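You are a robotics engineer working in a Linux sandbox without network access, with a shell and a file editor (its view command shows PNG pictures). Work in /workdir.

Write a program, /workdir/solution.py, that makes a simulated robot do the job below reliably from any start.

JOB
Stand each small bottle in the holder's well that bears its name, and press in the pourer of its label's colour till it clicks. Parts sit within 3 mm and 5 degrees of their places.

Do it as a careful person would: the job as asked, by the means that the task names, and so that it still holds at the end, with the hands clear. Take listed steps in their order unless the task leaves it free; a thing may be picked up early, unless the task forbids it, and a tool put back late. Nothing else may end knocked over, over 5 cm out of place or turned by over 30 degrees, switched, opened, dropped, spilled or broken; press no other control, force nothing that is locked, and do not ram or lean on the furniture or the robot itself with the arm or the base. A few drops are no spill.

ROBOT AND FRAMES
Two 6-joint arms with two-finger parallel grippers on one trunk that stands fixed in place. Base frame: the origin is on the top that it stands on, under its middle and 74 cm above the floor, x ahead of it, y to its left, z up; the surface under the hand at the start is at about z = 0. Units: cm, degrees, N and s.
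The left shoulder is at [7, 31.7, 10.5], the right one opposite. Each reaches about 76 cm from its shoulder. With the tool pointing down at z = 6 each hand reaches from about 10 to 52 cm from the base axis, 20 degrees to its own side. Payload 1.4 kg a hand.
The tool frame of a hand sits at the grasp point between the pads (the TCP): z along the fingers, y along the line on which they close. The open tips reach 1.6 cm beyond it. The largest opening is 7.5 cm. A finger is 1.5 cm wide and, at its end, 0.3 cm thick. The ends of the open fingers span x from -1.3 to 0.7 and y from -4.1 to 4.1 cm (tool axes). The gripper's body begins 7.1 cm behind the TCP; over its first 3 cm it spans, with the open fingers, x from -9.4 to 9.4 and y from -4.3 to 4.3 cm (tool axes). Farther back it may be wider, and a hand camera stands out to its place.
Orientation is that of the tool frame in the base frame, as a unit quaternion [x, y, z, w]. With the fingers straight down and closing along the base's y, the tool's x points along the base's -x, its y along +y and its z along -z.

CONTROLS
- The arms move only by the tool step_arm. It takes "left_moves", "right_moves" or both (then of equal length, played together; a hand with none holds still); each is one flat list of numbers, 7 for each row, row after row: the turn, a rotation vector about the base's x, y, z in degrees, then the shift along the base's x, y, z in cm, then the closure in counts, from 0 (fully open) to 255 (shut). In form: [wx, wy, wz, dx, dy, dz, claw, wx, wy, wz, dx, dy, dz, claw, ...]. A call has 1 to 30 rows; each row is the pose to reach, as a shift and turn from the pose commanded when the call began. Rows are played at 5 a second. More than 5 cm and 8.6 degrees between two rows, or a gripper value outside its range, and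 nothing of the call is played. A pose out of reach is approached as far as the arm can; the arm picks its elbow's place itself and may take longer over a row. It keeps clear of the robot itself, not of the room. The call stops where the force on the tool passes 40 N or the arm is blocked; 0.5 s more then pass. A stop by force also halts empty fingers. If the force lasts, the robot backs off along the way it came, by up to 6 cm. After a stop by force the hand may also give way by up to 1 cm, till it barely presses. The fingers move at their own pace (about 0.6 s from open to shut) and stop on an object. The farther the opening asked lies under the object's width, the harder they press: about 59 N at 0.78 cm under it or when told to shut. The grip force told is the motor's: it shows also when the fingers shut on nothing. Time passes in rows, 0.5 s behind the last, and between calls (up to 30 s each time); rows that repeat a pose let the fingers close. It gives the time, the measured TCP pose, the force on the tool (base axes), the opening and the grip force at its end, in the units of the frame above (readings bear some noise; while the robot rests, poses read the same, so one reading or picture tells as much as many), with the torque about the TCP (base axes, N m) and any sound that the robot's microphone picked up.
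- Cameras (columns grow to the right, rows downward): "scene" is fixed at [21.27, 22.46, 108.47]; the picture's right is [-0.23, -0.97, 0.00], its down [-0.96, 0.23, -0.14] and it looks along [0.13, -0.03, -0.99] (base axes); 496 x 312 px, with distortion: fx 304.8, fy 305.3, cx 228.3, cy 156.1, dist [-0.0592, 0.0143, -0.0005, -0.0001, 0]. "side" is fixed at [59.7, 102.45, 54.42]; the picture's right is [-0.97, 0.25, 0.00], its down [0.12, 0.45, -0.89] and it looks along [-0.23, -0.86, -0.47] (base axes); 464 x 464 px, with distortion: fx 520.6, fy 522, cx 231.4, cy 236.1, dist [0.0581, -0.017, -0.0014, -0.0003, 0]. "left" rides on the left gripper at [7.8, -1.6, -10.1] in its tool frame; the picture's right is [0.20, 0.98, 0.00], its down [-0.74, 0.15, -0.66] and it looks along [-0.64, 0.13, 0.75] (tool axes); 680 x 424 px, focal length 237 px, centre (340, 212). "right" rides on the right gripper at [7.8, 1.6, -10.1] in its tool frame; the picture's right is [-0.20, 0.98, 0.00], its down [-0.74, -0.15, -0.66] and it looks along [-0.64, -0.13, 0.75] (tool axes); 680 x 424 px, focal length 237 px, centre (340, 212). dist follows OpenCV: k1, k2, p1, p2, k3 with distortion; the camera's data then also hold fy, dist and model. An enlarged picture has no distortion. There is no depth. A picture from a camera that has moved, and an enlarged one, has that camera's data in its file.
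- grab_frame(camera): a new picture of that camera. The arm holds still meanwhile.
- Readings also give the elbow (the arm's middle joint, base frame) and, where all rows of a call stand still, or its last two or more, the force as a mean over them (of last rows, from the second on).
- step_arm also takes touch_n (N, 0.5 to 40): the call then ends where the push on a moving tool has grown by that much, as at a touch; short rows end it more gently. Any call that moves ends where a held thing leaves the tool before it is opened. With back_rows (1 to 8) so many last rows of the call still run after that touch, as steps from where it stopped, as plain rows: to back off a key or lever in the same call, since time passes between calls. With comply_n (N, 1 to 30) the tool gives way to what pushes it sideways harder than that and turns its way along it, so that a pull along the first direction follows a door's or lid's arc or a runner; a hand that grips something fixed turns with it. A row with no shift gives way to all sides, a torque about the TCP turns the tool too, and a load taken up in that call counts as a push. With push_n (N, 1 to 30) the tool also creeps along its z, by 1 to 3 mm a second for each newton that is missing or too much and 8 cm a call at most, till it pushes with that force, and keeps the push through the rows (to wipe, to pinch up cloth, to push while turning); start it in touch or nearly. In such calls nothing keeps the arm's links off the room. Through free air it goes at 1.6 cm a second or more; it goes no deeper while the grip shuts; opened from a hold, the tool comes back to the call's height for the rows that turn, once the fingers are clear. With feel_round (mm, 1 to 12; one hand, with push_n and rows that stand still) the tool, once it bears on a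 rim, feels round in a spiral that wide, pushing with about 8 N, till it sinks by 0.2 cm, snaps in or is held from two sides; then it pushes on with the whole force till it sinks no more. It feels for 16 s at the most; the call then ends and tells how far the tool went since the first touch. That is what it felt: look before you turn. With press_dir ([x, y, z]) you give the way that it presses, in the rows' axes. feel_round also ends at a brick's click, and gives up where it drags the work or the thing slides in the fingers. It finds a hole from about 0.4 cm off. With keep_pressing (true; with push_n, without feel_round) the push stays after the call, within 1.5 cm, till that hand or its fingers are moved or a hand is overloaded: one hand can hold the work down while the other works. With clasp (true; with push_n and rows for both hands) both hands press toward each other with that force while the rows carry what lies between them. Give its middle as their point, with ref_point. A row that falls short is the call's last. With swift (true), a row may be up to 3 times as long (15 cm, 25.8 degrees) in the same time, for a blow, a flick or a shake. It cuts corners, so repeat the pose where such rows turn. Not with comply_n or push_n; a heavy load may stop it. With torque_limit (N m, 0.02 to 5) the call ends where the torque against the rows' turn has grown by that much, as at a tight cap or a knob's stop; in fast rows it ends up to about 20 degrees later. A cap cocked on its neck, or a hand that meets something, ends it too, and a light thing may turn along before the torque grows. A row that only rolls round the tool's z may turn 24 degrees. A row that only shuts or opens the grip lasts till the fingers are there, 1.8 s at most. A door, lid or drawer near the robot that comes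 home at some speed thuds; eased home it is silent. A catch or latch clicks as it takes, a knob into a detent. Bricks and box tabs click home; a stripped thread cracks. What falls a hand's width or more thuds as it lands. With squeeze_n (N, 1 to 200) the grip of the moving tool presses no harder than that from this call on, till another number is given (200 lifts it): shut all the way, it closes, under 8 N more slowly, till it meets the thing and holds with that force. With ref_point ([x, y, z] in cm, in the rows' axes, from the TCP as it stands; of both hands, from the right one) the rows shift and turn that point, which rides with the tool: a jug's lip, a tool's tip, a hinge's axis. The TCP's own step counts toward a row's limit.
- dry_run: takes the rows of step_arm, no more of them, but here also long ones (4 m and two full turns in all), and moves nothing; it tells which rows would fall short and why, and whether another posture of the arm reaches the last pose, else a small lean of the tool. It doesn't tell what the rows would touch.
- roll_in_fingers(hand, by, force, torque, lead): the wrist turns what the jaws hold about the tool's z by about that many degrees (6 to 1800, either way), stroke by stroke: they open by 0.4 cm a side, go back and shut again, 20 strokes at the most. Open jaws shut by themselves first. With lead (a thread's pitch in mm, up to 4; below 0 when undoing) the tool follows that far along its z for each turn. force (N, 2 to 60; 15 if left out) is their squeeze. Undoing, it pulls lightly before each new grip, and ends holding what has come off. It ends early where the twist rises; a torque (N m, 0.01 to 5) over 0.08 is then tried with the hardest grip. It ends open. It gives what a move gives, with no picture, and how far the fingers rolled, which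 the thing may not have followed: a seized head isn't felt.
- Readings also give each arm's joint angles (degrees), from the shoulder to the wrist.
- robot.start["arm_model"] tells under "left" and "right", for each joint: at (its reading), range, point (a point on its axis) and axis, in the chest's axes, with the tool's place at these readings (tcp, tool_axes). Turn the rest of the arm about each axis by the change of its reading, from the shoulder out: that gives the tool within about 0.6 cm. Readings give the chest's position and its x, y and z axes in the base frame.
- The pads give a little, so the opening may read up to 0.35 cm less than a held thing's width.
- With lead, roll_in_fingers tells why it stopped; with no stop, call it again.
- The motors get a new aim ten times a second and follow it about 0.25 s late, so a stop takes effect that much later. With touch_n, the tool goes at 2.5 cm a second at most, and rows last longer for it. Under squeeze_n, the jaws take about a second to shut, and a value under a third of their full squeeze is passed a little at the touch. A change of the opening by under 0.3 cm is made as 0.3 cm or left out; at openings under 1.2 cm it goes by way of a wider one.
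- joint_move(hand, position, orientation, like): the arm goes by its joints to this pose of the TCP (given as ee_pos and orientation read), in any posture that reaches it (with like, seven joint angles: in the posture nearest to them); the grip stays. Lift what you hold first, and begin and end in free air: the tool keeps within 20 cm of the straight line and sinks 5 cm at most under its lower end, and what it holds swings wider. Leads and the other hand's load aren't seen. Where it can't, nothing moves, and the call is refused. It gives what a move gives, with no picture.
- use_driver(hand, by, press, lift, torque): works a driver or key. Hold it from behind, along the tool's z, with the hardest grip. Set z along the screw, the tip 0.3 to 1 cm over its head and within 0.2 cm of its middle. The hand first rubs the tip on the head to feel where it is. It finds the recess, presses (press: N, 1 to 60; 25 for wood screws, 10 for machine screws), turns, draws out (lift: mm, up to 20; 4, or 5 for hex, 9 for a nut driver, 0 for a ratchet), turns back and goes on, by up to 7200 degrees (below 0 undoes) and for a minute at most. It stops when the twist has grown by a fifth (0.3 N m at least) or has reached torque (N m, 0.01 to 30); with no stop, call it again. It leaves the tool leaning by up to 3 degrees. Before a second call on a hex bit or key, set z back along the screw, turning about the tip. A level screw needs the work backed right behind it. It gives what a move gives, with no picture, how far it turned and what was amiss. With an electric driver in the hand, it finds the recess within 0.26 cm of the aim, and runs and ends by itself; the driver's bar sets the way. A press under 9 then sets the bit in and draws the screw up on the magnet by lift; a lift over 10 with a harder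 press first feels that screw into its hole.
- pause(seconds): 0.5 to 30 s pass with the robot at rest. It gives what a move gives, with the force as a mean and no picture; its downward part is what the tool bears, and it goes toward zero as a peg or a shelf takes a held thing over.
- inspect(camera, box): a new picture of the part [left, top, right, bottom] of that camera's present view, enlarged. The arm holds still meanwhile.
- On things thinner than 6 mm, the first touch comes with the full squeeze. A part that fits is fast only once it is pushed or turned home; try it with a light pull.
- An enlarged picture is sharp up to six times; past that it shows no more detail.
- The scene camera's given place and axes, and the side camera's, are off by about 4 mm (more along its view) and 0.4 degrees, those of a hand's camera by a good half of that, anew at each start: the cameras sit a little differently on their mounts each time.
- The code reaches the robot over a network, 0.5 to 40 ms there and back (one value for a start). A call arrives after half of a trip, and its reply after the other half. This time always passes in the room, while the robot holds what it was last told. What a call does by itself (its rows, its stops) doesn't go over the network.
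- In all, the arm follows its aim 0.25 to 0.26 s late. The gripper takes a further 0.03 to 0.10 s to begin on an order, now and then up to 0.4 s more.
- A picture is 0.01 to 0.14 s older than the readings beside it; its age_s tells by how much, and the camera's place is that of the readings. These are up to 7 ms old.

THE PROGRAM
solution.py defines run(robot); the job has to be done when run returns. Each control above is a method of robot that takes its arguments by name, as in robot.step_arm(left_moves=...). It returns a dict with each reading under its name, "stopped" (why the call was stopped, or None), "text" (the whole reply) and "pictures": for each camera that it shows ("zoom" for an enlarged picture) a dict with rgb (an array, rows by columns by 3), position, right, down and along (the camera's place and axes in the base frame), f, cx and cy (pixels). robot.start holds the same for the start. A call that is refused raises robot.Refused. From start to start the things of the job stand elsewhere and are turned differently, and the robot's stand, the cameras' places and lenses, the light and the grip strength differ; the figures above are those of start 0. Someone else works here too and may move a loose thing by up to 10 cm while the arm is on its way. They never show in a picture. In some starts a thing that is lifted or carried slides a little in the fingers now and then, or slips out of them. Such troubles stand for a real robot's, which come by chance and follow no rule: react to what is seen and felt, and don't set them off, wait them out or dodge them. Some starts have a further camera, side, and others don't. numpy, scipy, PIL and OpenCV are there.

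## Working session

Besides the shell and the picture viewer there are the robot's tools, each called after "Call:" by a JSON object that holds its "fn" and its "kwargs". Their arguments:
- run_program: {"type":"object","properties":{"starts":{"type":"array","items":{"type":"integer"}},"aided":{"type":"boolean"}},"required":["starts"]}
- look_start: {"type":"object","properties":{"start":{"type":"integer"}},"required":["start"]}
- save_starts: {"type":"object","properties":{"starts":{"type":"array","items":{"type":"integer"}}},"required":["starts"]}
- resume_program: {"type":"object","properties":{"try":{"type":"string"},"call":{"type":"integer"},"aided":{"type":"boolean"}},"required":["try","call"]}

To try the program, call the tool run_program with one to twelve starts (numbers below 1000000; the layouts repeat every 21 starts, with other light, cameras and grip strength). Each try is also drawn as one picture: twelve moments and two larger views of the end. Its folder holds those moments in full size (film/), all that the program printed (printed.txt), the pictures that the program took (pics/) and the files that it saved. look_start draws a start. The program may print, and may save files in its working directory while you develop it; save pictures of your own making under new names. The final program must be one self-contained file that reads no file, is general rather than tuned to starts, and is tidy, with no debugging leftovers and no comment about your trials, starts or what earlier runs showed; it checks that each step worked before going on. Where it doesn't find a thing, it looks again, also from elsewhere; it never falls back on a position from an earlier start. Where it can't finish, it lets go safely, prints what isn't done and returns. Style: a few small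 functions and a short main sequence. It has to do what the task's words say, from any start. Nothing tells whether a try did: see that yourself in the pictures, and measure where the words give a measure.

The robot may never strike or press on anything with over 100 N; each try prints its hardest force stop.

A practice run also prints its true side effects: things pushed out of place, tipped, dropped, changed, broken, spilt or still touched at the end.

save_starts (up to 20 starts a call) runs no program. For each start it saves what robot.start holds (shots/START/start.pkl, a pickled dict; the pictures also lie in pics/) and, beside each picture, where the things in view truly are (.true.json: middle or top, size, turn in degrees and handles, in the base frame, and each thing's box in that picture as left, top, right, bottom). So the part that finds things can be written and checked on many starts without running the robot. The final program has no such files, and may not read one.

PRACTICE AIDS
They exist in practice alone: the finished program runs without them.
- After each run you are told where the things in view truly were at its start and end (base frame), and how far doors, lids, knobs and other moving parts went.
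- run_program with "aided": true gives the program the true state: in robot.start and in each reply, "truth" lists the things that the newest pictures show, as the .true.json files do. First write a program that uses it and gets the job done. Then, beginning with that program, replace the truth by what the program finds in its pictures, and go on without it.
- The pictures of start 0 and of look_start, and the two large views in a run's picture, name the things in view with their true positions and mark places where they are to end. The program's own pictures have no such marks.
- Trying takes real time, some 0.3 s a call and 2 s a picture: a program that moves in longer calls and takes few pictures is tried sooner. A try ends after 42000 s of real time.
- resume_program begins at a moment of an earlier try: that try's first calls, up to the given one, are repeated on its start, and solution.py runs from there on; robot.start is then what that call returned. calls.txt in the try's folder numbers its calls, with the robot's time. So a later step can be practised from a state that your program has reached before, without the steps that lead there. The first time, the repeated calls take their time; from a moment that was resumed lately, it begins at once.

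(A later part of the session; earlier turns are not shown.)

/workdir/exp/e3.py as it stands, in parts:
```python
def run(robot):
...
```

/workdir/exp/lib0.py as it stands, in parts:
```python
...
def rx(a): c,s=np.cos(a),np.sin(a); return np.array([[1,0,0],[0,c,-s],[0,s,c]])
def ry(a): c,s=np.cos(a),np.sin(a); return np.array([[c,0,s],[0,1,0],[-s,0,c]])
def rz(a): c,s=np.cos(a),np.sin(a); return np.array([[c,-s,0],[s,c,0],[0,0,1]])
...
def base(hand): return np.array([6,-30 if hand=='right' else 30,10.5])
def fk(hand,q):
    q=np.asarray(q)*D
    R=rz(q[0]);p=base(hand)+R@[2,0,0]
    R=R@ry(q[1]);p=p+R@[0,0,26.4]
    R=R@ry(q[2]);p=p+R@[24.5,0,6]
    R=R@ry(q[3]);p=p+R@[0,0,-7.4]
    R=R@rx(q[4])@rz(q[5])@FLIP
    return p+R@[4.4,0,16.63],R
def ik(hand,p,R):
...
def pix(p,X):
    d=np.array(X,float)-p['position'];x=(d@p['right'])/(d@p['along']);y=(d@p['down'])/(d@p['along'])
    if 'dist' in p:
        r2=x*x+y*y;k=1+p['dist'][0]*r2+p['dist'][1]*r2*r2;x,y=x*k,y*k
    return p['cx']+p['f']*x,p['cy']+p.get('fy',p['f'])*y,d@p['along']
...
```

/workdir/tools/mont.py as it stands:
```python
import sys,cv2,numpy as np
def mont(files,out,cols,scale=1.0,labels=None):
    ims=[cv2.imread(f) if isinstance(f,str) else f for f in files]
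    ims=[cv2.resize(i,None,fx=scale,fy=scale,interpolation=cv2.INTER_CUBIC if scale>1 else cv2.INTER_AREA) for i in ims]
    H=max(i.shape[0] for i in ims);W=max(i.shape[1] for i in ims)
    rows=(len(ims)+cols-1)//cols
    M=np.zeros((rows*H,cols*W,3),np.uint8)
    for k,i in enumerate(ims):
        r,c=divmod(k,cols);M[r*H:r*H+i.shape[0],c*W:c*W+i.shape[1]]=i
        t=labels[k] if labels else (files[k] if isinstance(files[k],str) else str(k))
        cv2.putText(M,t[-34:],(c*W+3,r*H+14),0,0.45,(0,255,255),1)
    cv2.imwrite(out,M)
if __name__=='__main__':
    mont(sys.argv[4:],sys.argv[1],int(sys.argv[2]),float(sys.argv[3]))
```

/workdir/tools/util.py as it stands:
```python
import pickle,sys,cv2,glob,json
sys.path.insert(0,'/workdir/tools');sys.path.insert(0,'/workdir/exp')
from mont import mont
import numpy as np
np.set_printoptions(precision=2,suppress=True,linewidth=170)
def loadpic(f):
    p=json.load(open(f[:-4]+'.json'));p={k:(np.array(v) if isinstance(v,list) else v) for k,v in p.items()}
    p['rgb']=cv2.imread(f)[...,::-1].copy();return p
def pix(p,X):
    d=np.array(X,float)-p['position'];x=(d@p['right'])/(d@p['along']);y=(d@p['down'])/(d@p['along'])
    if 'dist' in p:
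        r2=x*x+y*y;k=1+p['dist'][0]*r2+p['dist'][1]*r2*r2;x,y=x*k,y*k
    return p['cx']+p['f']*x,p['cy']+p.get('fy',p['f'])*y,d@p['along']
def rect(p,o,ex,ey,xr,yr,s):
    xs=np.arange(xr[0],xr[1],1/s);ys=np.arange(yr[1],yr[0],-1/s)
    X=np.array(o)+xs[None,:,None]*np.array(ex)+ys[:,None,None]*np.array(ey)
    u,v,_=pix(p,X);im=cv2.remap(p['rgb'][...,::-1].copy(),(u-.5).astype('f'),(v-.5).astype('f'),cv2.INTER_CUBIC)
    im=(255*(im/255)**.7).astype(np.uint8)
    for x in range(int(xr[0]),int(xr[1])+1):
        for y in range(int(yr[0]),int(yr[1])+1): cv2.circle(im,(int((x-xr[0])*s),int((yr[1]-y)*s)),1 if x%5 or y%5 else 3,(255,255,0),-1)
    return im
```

```bash
cd /workdir; cat > exp/vis0.py <<'E'
import numpy as np, cv2
from scipy.spatial.transform import Rotation
from numpy.linalg import inv, norm
COLOURS=('blue','orange','green','red')
def pose(place=(0,0,0),turn=(0,0,0)):
    T=np.eye(4);T[:3,3]=place
    T[:3,:3]=turn if np.ndim(turn)==2 else cv2.Rodrigues(np.radians(np.array(turn,float)))[0]
    return T
def apply(T,X): return np.asarray(X)@T[:3,:3].T+T[:3,3]
def nudged(T,x): return pose(T[:3,3]+x[:3],x[3:6])@pose(turn=T[:3,:3])
def gap(A,B): return np.r_[B[:3,3]-A[:3,3],Rotation.from_matrix(B[:3,:3]@A[:3,:3].T).as_rotvec(degrees=True)]
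def ramp(x,a,b): return np.clip((x-a)/(b-a),0,1)
def likeness(rgb,kind):
    h,s,v=cv2.split(cv2.cvtColor(rgb,cv2.COLOR_RGB2HSV))
    if kind=='dark': return ramp(v,.45,.1)*ramp(s*v,.16,.08)
    hue,width,s0,s1={'blue':(221,25,.2,.4),'green':(115,38,.15,.35),'red':(358,9,.35,.55),'orange':(23,7,.42,.68),'wood':(34,8,.15,.3)}[kind]
    m=ramp(abs((h-hue+180)%360-180),width+7,width)*ramp(s,s0,s1)*ramp(v,.04,.1)
    return m*v if kind=='wood' else m
class View:
    def __init__(s,p):
        s.rgb=p['rgb'].astype(np.float32)/255;s.size=np.array(s.rgb.shape[1::-1])
        s.pose=pose(p['position'],Rotation.from_matrix(np.array([p['right'],p['down'],p['along']]).T).as_matrix())
        s.f=np.array([p['f'],p.get('fy',p['f'])]);s.c=np.array([p['cx'],p['cy']])-.5;s.dist=p.get('dist',(0,0));s.blurs={}
    def pixels(s,X):
        xy=X[...,:2]/np.maximum(X[...,2:],.5);r2=np.minimum((xy**2).sum(-1,keepdims=True),2)
        return s.c+s.f*xy*(1+s.dist[0]*r2+s.dist[1]*r2**2)
    def inside(s,uv,m=0): return ((uv>=m)&(uv<=s.size-1-m)).all(-1)
    def sample(s,uv,blur):
        if blur not in s.blurs: s.blurs[blur]=cv2.GaussianBlur(s.rgb,(0,0),blur)
        return cv2.remap(s.blurs[blur],uv.astype(np.float32),None,cv2.INTER_LINEAR,borderMode=cv2.BORDER_REPLICATE)
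def ring(r,z,n=32,at=(0,0),ph=0):
    a=(np.arange(n)+ph)*2*np.pi/n;return np.c_[at[0]+r*np.cos(a),at[1]+r*np.sin(a),np.full(n,z)]
def drum(*rims,n=32,ph=0): return np.vstack([ring(r,z,n,ph=ph) for r,z in rims])
def cuboid(xs,ys,zs): return np.array([[x,y,z] for x in xs for y in ys for z in zs],float)
def edges(view,X,kind,sign,reach,spacing=5):
    """X corners in camera frame; returns blend matrix W, normals, found pixel, weight"""
    if X[:,2].min()<1: return None
    uv=view.pixels(X);a=cv2.convexHull(uv.astype(np.float32),returnPoints=False).ravel();b=np.roll(a,-1)
    d=uv[b]-uv[a];L=norm(d,axis=1)+1e-9;run=np.cumsum(L)
    t=np.arange(2,run[-1],max(spacing,run[-1]/120));k=np.searchsorted(run,t);back=((run[k]-t)/L[k])[:,None]
    n=sign*np.c_[d[k,1],-d[k,0]]/L[k,None];at=uv[b[k]]-back*d[k]
    keep=view.inside(at,4)
    if not keep.any(): return None
    k,back,n,at=k[keep],back[keep],n[keep],at[keep]
    px=reach*view.f[0]/X[:,2].mean();step=max(1,round(px/10));m=int(max(px/step,2))
    s=np.arange(-m-3,m+4)*step
    c=view.sample(at[:,None]+s[:,None]*n[:,None],.7*step);like=likeness(c,kind)
    g=norm(c[:,4:-2]-c[:,2:-4],axis=2)/(norm(c[:,3:-3],axis=2)+.15)
    gate=np.clip((like[:,:-6]+like[:,1:-5]-like[:,5:-1]-like[:,6:])/(1 if kind=='wood' else 2),0,1)
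    score=g*gate
    i=np.clip((score*np.exp(-.7*(np.arange(-m,m+1)/m)**2)).argmax(1),1,2*m-1);r=np.arange(len(i))
    lo,mid,hi=g[r,i-1],g[r,i],g[r,i+1]
    off=(i-m+np.clip((hi-lo)/np.maximum(2*(2*mid-lo-hi),1e-6),-1,1))*step
    return a[k],b[k],back,n,(at*n).sum(1)+off,ramp(score[r,i],.01,.05),max(.6,px/6)
def fit(sights,sigma,reaches,x0=None,dbg=None):
    """sights(x) -> list of (view, corners in camera frame, kind, sign)"""
    sigma=np.array(sigma,float);x=np.zeros(len(sigma)) if x0 is None else np.array(x0,float)
    for reach in reaches:
        S=sights(x);E=[edges(*s,reach) for s in S];use=[i for i,e in enumerate(E) if e]
        if not use: return x,np.zeros(len(S)),np.diag(sigma**2)
        def res(x):
            S=sights(x);out=[]
            for i in use:
                a,b,back,n,found,_,scale=E[i];uv=S[i][0].pixels(S[i][1])
                out.append((((uv[a]*back+uv[b]*(1-back))*n).sum(1)-found)/scale)
            return np.concatenate(out)
        r0=res(x);J=np.array([(res(x+d)-r0)/1e-3 for d in np.eye(len(x))*1e-3]).T
        w0=np.concatenate([E[i][5] for i in use]);dx=np.zeros(len(x))
        for c in (6,4,3,2,1.5,1.5):
            w=w0/(1+((r0+J@dx)/c)**2)**2*.25;H=J.T@(J*w[:,None])+np.diag(sigma**-2)
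            dx=-np.linalg.solve(H,J.T@(w*r0)+x/sigma**2)
        x=x+dx
    good=w0*(abs(r0+J@dx)<2.5);q=np.zeros(len(S));at=0
    for i in use:
        n=len(E[i][5]);q[i]=good[at:at+n].mean();at+=n
    if dbg is not None: dbg.update(S=sights(x),E=E,r=r0+J@dx,w=w0,good=good)
    return x,q,inv(H)
def draw(dbg,view,k=2,gam=.8):
    im=cv2.resize((view.rgb[...,::-1]**gam*255).astype(np.uint8),None,fx=k,fy=k,interpolation=cv2.INTER_CUBIC);at=0
    for s,e in zip(dbg['S'],dbg['E']):
        if not e: continue
        a,b,back,n,found,w,_=e;g=dbg['good'][at:at+len(w)];at+=len(w)
        if s[0] is not view: continue
        uv=view.pixels(s[1]);P=uv[a]*back+uv[b]*(1-back)
        for p,gg in zip(P,g): cv2.circle(im,tuple(np.int32((p+.5)*k)),1,(0,255,0) if gg>.4 else (255,0,255),-1)
    return im
def holder_parts(d=np.zeros(8)):
    H=4.0;P=[];pitch=8.4
    for i,c in enumerate(COLOURS):
        x=(i-1.5)*pitch
        P.append((cuboid((x-3.6-d[0],x+3.6+d[0]),(-5.7+d[1],-3.6+d[2]),(H,)),c,1))
        P.append((cuboid((x-(4.8+d[3] if i==0 else 4.2),x+(4.8+d[3] if i==3 else 4.2)),(-6+d[4],4+d[5]),(H,)),'wood',1))
        P.append((ring(2.8+d[6],H-.2+d[7],at=(x,0)),'wood',-1))
    return P
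E
cat > exp/t1.py <<'E'
from tools.util import *
from vis0 import *
import lib0,time
log,pics=pickle.load(open('runs/005_start15/e2.pkl','rb'))
P=holder_parts()
H0=pose((40.3,-17.2,0),(0,0,-45))
V=[View(p) for p in pics[:4]]
def S(x): 
    T=nudged(H0,x);return [(v,apply(inv(v.pose)@T,X),k,s) for v in V for X,k,s in P]
dbg={};t=time.time()
x,q,C=fit(S,[3,3,1,.01,.01,5],[1,.6,.3,.15,.15],dbg=dbg);print(x,q,np.sqrt(np.diag(C)),time.time()-t)
H=nudged(H0,x);ims=[draw(dbg,V[0],1.5),draw(dbg,V[1],1.5)];out=[]
for e in log[3:-1]:
    v=View(e['pics']['right']);T0=pose(e['p'],e['R']);M=inv(T0)@v.pose
    def S(x):
        T=inv(nudged(T0,x)@M)@H;return [(v,apply(T,X),k,s) for X,k,s in P]
    x,q,C=fit(S,[1.5,1.5,1.5,4,4,4],[3,2,1.2,.6,.3,.2,.2],dbg=dbg);print(e['q'],x,q.sum().round(1),np.sqrt(np.diag(C)))
    ims.append(draw(dbg,v,1.3));out.append((e['q'],T0,nudged(T0,x),C,e))
print(M)
mont(ims[:2]+[ims[2],ims[9]],'v/a.png',2,1)
pickle.dump(out,open('v/cal.pkl','wb'))
E
PYTHONPATH=. python3 exp/t1.py
```

```text
Traceback (most recent call last):
  File "/workdir/exp/t1.py", line 1, in <module>
    from tools.util import *
  File "/workdir/tools/util.py", line 1, in <module>
    import pickle,sys,cv2,glob,json
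ModuleNotFoundError: No module named 'cv2'
```

View /workdir/v/a.png

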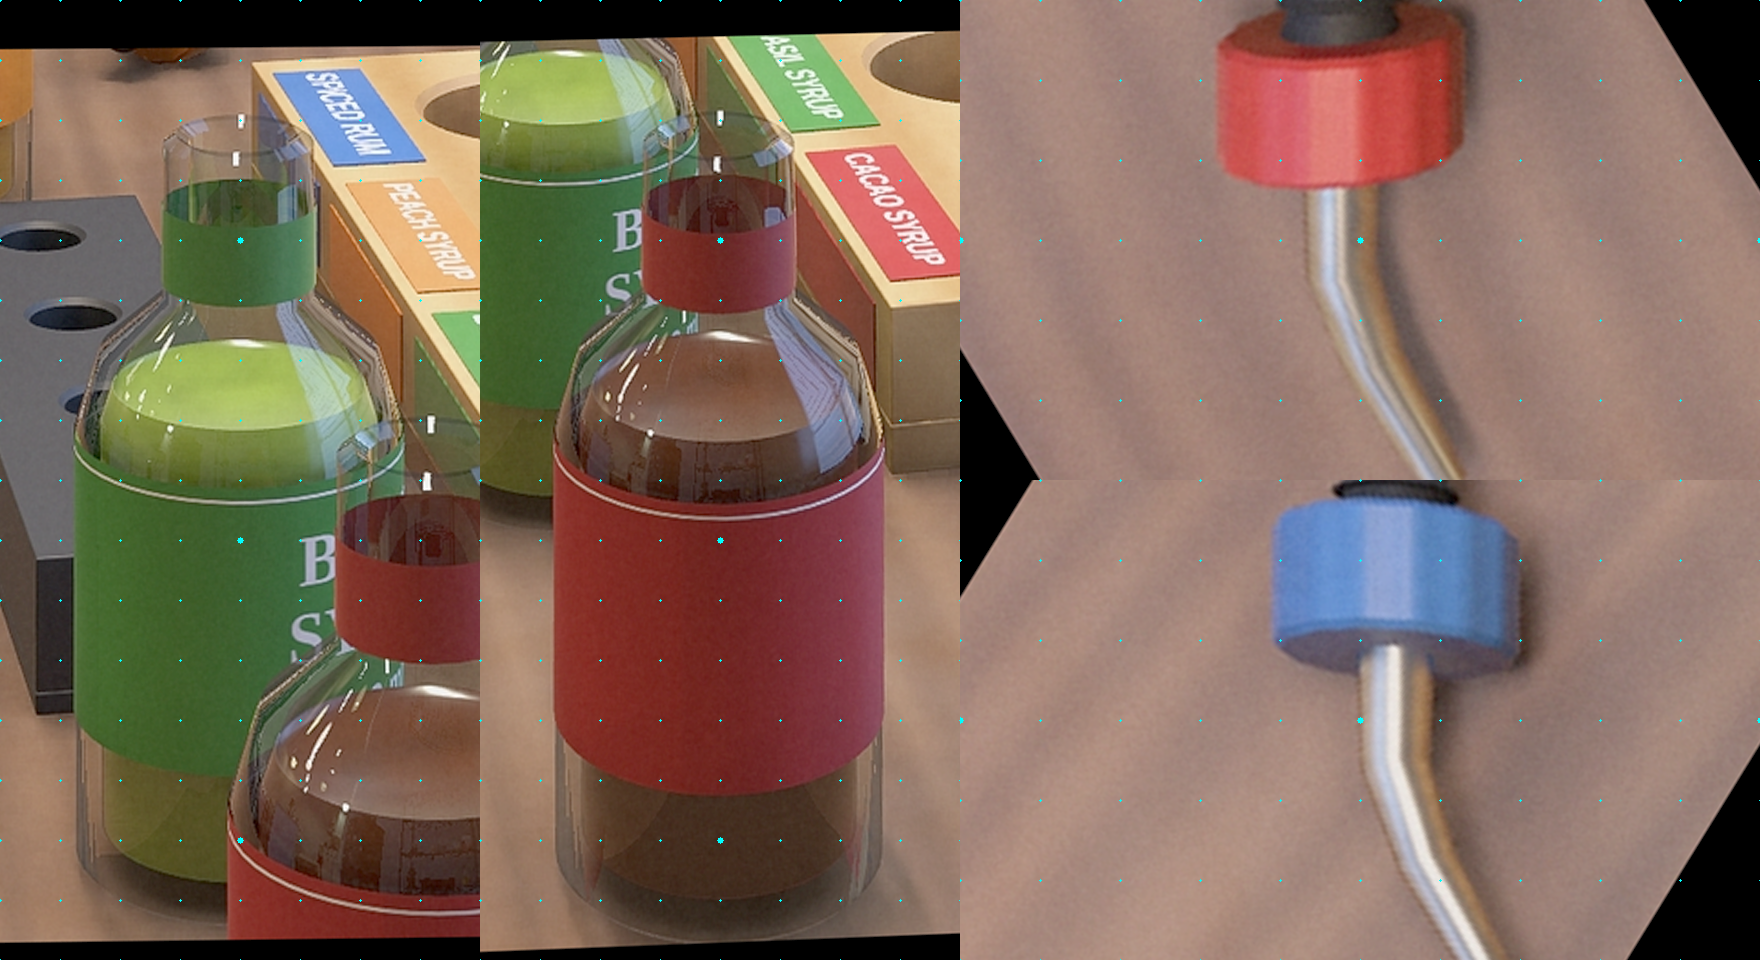

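```bash
cd /workdir; python3 - < exp/t1.py
```

```text
[-0.04  0.01 -0.29 -0.    0.   -0.17] [1.   0.74 0.94 0.2  0.45 0.97 1.   0.45 1.   1.   0.75 0.94 0.77 0.73 0.55 0.44 0.47 0.86 0.   0.   0.   0.   0.   0.   0.61 0.39 0.31 0.51 0.46 0.86 0.99 0.46 0.92
 0.57 0.26 0.   0.   0.   0.   0.   0.   0.   1.   0.56 0.89 0.83 0.74 0.69] [0.01 0.01 0.03 0.01 0.01 0.01] 0.11423397064208984
[ 20.8   3.1 -10.3 -24.3   0.2  -0.9] [ 0.1  -0.96 -0.05  0.12  1.39  1.65] 5.6 [0.13 0.14 0.13 0.33 0.47 0.24]
[ 26.    3.1  -9.  -23.9  -2.4  33.9] [ 0.5  -0.83 -0.14 -0.53  2.23  1.51] 6.3 [0.18 0.17 0.04 0.47 0.47 0.14]
[ 16.    2.9  -8.5 -23.9   1.5 -35.6] [-0.14 -0.98 -0.18  0.56  1.01  2.01] 7.4 [0.15 0.14 0.1  0.36 0.55 0.12]
[ 20.6   3.4 -11.1 -22.8   0.2  -1.5] [ 0.09 -1.02 -0.08  0.24  1.51  1.47] 6.6 [0.12 0.13 0.12 0.32 0.46 0.22]
[ 30.   -3.7   1.6 -26.5  -4.7  80.2] [ 0.28 -0.93 -0.2  -0.16  1.44  1.39] 7.6 [0.11 0.17 0.08 0.57 0.32 0.11]
[ 12.6  -4.3   2.1 -26.8   3.2 -82.4] [-0.08 -0.65 -0.14  0.42  1.39  1.85] 8.9 [0.21 0.21 0.05 0.61 0.63 0.07]
[ 20.6   3.6 -11.1 -22.8   0.1  -1.5] [ 0.05 -1.01 -0.06  0.23  1.53  1.42] 6.6 [0.12 0.13 0.12 0.31 0.46 0.21]
[ 19.3  -4.7  -5.2 -10.7   0.3   0.5] [ 0.14 -0.77 -0.    0.62  1.29  1.78] 10.2 [0.09 0.08 0.07 0.21 0.27 0.13]
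[ 35.2  -3.   -3.5 -13.5   2.7   8.2] [ 0.31 -1.2  -0.03 -0.18  1.41  1.36] 10.3 [0.06 0.07 0.06 0.17 0.22 0.09]
[  1.8  -0.3  -4.4 -14.4  -1.8  -5.7] [-0.05 -0.47 -0.08  1.43  1.24  1.91] 7.7 [0.13 0.1  0.16 0.24 0.48 0.26]
[ 23.7 -16.2  17.4 -45.2  -2.3  -3.5] [ 0.11 -0.98 -0.34 -0.51  1.45  1.66] 5.5 [0.07 0.1  0.11 0.23 0.34 0.24]
[ 24.4 -28.   34.1 -65.2  -3.7  -3. ] [ 0.01 -0.68 -0.59 -1.69  1.2   1.37] 3.3 [0.18 0.27 0.17 0.41 0.41 0.67]
[  7.3   0.7   0.4 -23.9  35.   13.3] [ 0.15 -0.77 -0.01  0.82  0.07  1.33] 9.0 [0.05 0.06 0.06 0.15 0.24 0.11]
[ 38.3   3.7  -3.5 -19.2 -36.5 -19.7] [ 0.14 -1.17 -0.12 -0.29  2.37  1.27] 7.4 [0.09 0.1  0.1  0.25 0.37 0.2 ]
[  0.7   3.4  -1.2 -19.6  37.2 -37.6] [ 0.03 -0.81  0.06  1.47 -0.09  1.33] 7.7 [0.15 0.14 0.09 0.43 0.46 0.11]
[ 44.6   5.6  -4.2 -15.5 -38.2  30.9] [ 0.47 -1.12 -0.09 -0.59  2.52  0.9 ] 10.2 [0.08 0.07 0.03 0.19 0.23 0.07]
[ 20.9   6.5  -8.1 -10.5  -0.7   0.2] [ 0.15 -0.89  0.11  0.62  1.45  1.77] 10.0 [0.07 0.06 0.05 0.19 0.25 0.09]
[ 21.1   5.5 -11.  -21.8  -0.7  -0.5] [ 0.05 -1.03 -0.14  0.21  1.51  1.74] 6.6 [0.1  0.11 0.1  0.29 0.42 0.19]
[[ -0.2   -0.74  -0.64   7.88]
 [  0.98  -0.15  -0.13   1.6 ]
 [  0.    -0.66   0.75 -10.04]
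 [  0.     0.     0.     1.  ]]
```

View /workdir/v/a.png

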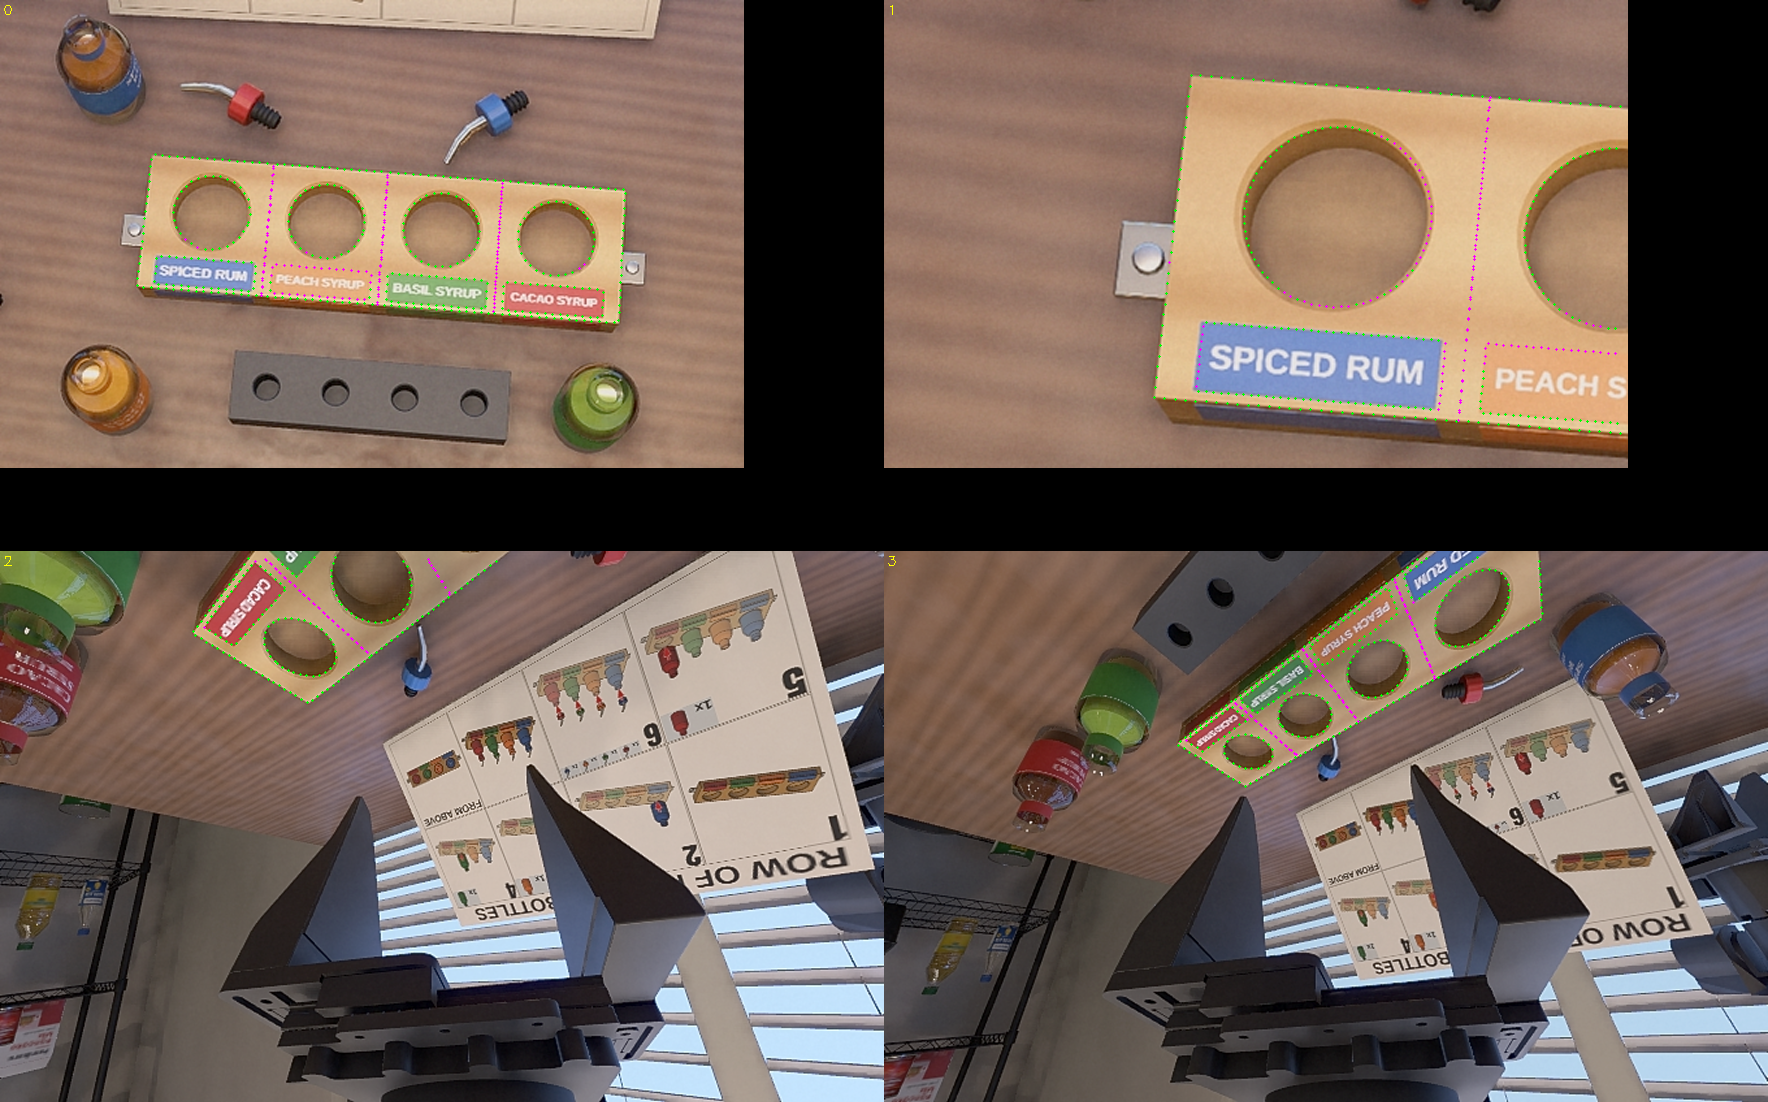

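```bash
cd /workdir; cat > exp/t2.py <<'E'
from tools.util import *
from vis0 import *
import lib0,time
log,pics=pickle.load(open('runs/005_start15/e2.pkl','rb'))
cal=pickle.load(open('v/cal.pkl','rb'))
def parts(d):
    H=4.0;P=[];pitch=8.4+d[8]
    for i,c in enumerate(COLOURS):
        x=(i-1.5)*pitch
        P.append((cuboid((x-3.6-d[0],x+3.6+d[0]),(-5.7+d[1],-3.6+d[2]),(H+d[9],)),c,1))
        P.append((cuboid((-17.4 if i==0 else x-4.2,17.4 if i==3 else x+4.2),(-6+d[4],4+d[5]),(H,)),'wood',1))
        P.append((ring(2.8+d[6],H-.2+d[7],at=(x,0)),'wood',-1))
    return P
H0=pose((40.26,-17.19,-.29),(0,0,-45.17))
V=[View(p) for p in pics[:4]]
use=[4,5,7,8,9,12,13,14,15,16]
HV=[View(cal[i][4]['pics']['right']) for i in use];M=inv(cal[use[0]][1])@HV[0].pose
def S(x):
    P=parts(x[:10]);T=nudged(H0,x[10:16]);o=[]
    for v in V: A=inv(v.pose)@T;o+=[(v,apply(A,X),k,s) for X,k,s in P]
    for j,v in enumerate(HV): A=inv(nudged(cal[use[j]][2],x[16+6*j:22+6*j])@M)@H0;o+=[(v,apply(A,X),k,s) for X,k,s in P]
    return o
dbg={}
x,q,C=fit(S,[.3]*9+[.05]+[1,1,1,.5,.5,1]+[1]*6*len(HV),[.3,.2,.2,.15],dbg=dbg)
np.set_printoptions(precision=3)
print(x[:16],np.sqrt(np.diag(C))[:16],np.std(dbg['r'][dbg['good']>.5]))
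np.set_printoptions(precision=2)
from scipy.optimize import least_squares
def torques(q):
    q=np.radians(q);R=lib0.rz(q[0]);p=lib0.base('right')+R@[2,0,0];o=[lib0.base('right')];ax=[R[:,2]];ms=[]
    R=R@lib0.ry(q[1]);o.append(p);ax.append(R[:,1]);ms.append((1.3,p+R@[0,0,13]));p=p+R@[0,0,26.4]
    R=R@lib0.ry(q[2]);o.append(p);ax.append(R[:,1]);ms.append((.9,p+R@[12,0,5]));p=p+R@[24.5,0,6]
    R=R@lib0.ry(q[3]);o.append(p);ax.append(R[:,1]);ms.append((.45,p+R@[5,0,-6]));p=p+R@[0,0,-7.4]
    R=R@lib0.rx(q[4]);o.append(p);ax.append(R[:,0]);ms.append((.4,p));R=R@lib0.rz(q[5]);o.append(p);ax.append(R[:,2]);ms.append((.7,p+R@[-.5,0,-7]))
    return np.array([sum(np.cross(c-o[j],[0,0,-m*.0981])@ax[j] for m,c in ms[max(j-1,0):]) for j in range(6)])
for name,on in (('offs',(1,0,0,0,0)),('offs+base',(1,1,0,0,0)),('offs+base+mount',(1,1,1,0,0)),('+grav',(1,1,1,1,0)),('+lash',(1,1,1,1,1))):
    sig=np.r_[[3]*6,[1,1,1,.5,.5,.5],[.25]*6,[.3,.3,.3,1,1,1],[.5]*6]*np.repeat(on,6)+1e-6
    def model(z,c):
        q=c[0];e=c[4];d=np.sign(lib0.ik('right',e['cp'],e['cR'])-q)
        p,R=lib0.fk('right',q+z[:6]+z[18:24]*torques(q)+z[24:30]*d)
        return pose(z[6:9],z[9:12])@pose(p,R)@pose(z[12:15],z[15:18])
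    def res(z):
        z=z*sig
        return np.concatenate([np.linalg.cholesky(inv(c[3]+np.diag([.03]*3+[.1]*3)**2)).T@gap(model(z,c),c[2]) for c in cal]+[z/sig])
    z=least_squares(res,np.zeros(30)).x*sig
    G=np.array([gap(model(z,c),c[2]) for c in cal]);print(name,G.std(0),'cost',(res(z/sig)**2).sum().round());print(z.reshape(5,6)[np.array(on)>0])
E
python3 - < exp/t2.py
```

```text
[-0.023  0.018  0.007  0.    -0.002 -0.029 -0.022 -0.061  0.054  0.02  -0.009 -0.013  0.098 -0.061 -0.106 -0.038] [0.005 0.01  0.009 0.3   0.011 0.01  0.003 0.02  0.004 0.019 0.015 0.017 0.041 0.188 0.191 0.032] 0.4615071763339583
offs [0.12 0.16 0.11 0.27 0.32 0.18] cost 876.0
[[-1.68  0.44 -0.41  1.17  1.52  2.57]]
offs+base [0.12 0.11 0.06 0.31 0.29 0.18] cost 285.0
[[-0.71 -1.47  1.46  1.07  1.29  1.83]
 [ 0.92 -0.36  0.34  0.23  0.37  0.09]]
offs+base+mount [0.1  0.09 0.08 0.26 0.29 0.17] cost 145.0
[[-0.81 -1.66  0.59  2.16  1.43  1.83]
 [ 1.34 -0.21 -0.66  0.2   0.13  0.15]
 [-0.04 -0.04 -0.48 -0.01  0.19 -0.01]]
+grav [0.09 0.1  0.06 0.25 0.28 0.17] cost 110.0
[[-0.78 -2.86  2.03  0.75  1.41  1.78]
 [ 1.5  -0.19 -0.06  0.31 -0.27  0.17]
 [-0.04 -0.06 -0.28 -0.07  0.23 -0.01]
 [ 0.    0.17  0.04  0.49  0.93  0.81]]
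+lash [0.08 0.09 0.05 0.25 0.24 0.14] cost 77.0
[[-0.84 -2.32  2.45  0.55  1.51  1.82]
 [ 1.43 -0.24 -0.03  0.24 -0.49  0.16]
 [ 0.01 -0.08 -0.26 -0.12  0.19 -0.01]
 [-0.    0.16 -0.07  0.62  0.86  0.14]
 [-0.06 -0.04 -0.02 -0.06 -0.07 -0.11]]
```

```bash
cd /workdir
cat > exp/t3.py <<'E'
from tools.util import *
from vis0 import *
from scipy.optimize import least_squares
sc={s:View(loadpic(f'shots/{s}/pics/000_scene.png')) for s in (9,11,12,13)}
for obs in ({13:(147.7,204.6),11:(125.4,213),9:(130.8,143.8),12:(152.3,140.8)},{13:(80.8,250),11:(27,215.4),9:(34.6,143),12:(38.5,53.8)}):
    r=least_squares(lambda X:np.concatenate([sc[s].pixels(apply(inv(sc[s].pose),X))-u for s,u in obs.items()]),[0,0,20]);print('pole',r.x,r.cost)
v=sc[13];L=pose((54.3,3.9,0),(0,0,-47))
for u,z in (((1483,49),26.5),((1662,13),26.5),((1661,109),.3),((1511,138),.3)):
    u=(np.array(u)-[1290,0])/1.3-.5
    print('leaf',least_squares(lambda X:v.pixels(apply(inv(v.pose)@L,[*X,z]))-u,[0,0]).x)
o=pickle.load(open(glob.glob('runs/*/e3.pkl')[-1],'rb'))
log,pics=pickle.load(open('runs/005_start15/e2.pkl','rb'))
W=dict(zip(('spiced','peach','basil','cacao'),COLOURS))
def bottle(d,c): return [(drum((2.73+d[0],2.3+d[1]),(2.73+d[0],7+d[2])),c,1),(ring(2.73+d[0],7+d[2]),c,-1),(drum((1.28+d[3],9.6+d[4]),(1.28+d[3],10.8+d[5])),c,1),(ring(1.28+d[3],10.8+d[5]),c,-1)]
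def pourer(d,c): return [(drum((1.53+d[0],2+d[1]),(1.53+d[0],3.7+d[2]),n=16,ph=.5),c,1),(drum((.6+d[3],0),(.85+d[4],1.8)),'dark',1)]
def holder(H):
    P=[]
    for i,c in enumerate(COLOURS):
        x=(i-1.5)*8.5
        P+=[(cuboid((x-3.6,x+3.6),(-5.7,-3.6),(H,)),c,1),(cuboid((-17.5 if i==0 else x-4.25,17.5 if i==3 else x+4.25),(-6,4),(H,)),'wood',1),(ring(2.8,H-.25,at=(x,0)),'wood',-1)]
    return P
items=[(t,c,View(p)) for (n,c),(t,p) in o.items()]+[(None,'scene',View(p)) for p in pics[:4]]+[(None,'side',View(pics[4]))]
names=sorted({t['name'] for t,c,v in items if t})
def S(x):
    out=[]
    for t,c,v in items:
        cam=inv(nudged(v.pose,x[:6] if c=='scene' else x[6:12]))
        if t is None: T=nudged(pose((39.9,-16.9,0),(0,0,-45)),np.r_[x[24:26],0,0,0,x[26]]);P=holder(4+x[27])
        else:
            n=t['name'];k=28+6*names.index(n)
            if 'bottle' in n: T=pose([*t['centre'][:2],0]);P=bottle(x[12:18],W[n.split()[0]])
            elif 'block' in n: T=pose([*t['centre'][:2],0],(0,0,t['yaw']));P=[(cuboid((-10,10),(-2.5,2.5),(0,2.8)),'dark',1)]
            else:
                T=pose(t['centre'],(0,0,t['yaw']))@pose(turn=(90 if n[0] in 'rb' else SG[n[0]],0,0))@pose((-.05,0,-4));P=pourer(x[18:24],n.split()[0])
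            T=nudged(T,x[k:k+6])
        out+=[(v,apply(cam@T,X),k,s) for X,k,s in P]
    return out
SG={'o':90,'g':-90}
sig=np.r_[[.5,.5,.8,.4,.4,.4]*2,[.3]*12,1,1,1,1,np.concatenate([[.03,.03,.01,.01,.01,.3] if 'pourer' not in n or 'block' in n else [.04,.04,.04,1,1,.5] for n in names])]
dbg={}
x,q,C=fit(S,sig,[1.2,1,.8,.6,.4,.3,.2,.15,.15,.1],dbg=dbg)
np.set_printoptions(precision=3)
for a,b in((0,6),(6,12),(12,18),(18,24),(24,28)): print(x[a:b],np.sqrt(np.diag(C))[a:b])
mont([draw(dbg,v,1,.7) for t,c,v in items[:18] if c=='scene'][:8],'v/a.png',4,.9)
E
python3 - < exp/t3.py
```

```text
pole [ 0.43 -0.9   5.5 ] 8.395401173778094
pole [-13.93  -1.61  55.63] 286.8864526019461
leaf [-19.92   5.21]
leaf [22.37  5.74]
leaf [22.3  -9.57]
leaf [-19.6   -9.54]
[-0.11   0.158  0.177  0.11   0.105  0.229] [0.104 0.11  0.041 0.056 0.053 0.032]
[-0.302  0.249 -0.095  0.088  0.061 -0.113] [0.052 0.045 0.04  0.02  0.024 0.031]
[ 0.003  0.207 -0.153  0.003 -0.079  0.015] [0.003 0.017 0.016 0.004 0.017 0.017]
[-0.042 -0.003 -0.233  0.081 -0.073  0.   ] [0.004 0.012 0.011 0.009 0.007 0.3  ]
[ 0.039  0.266  0.014 -0.584] [0.013 0.013 0.034 0.018]
```

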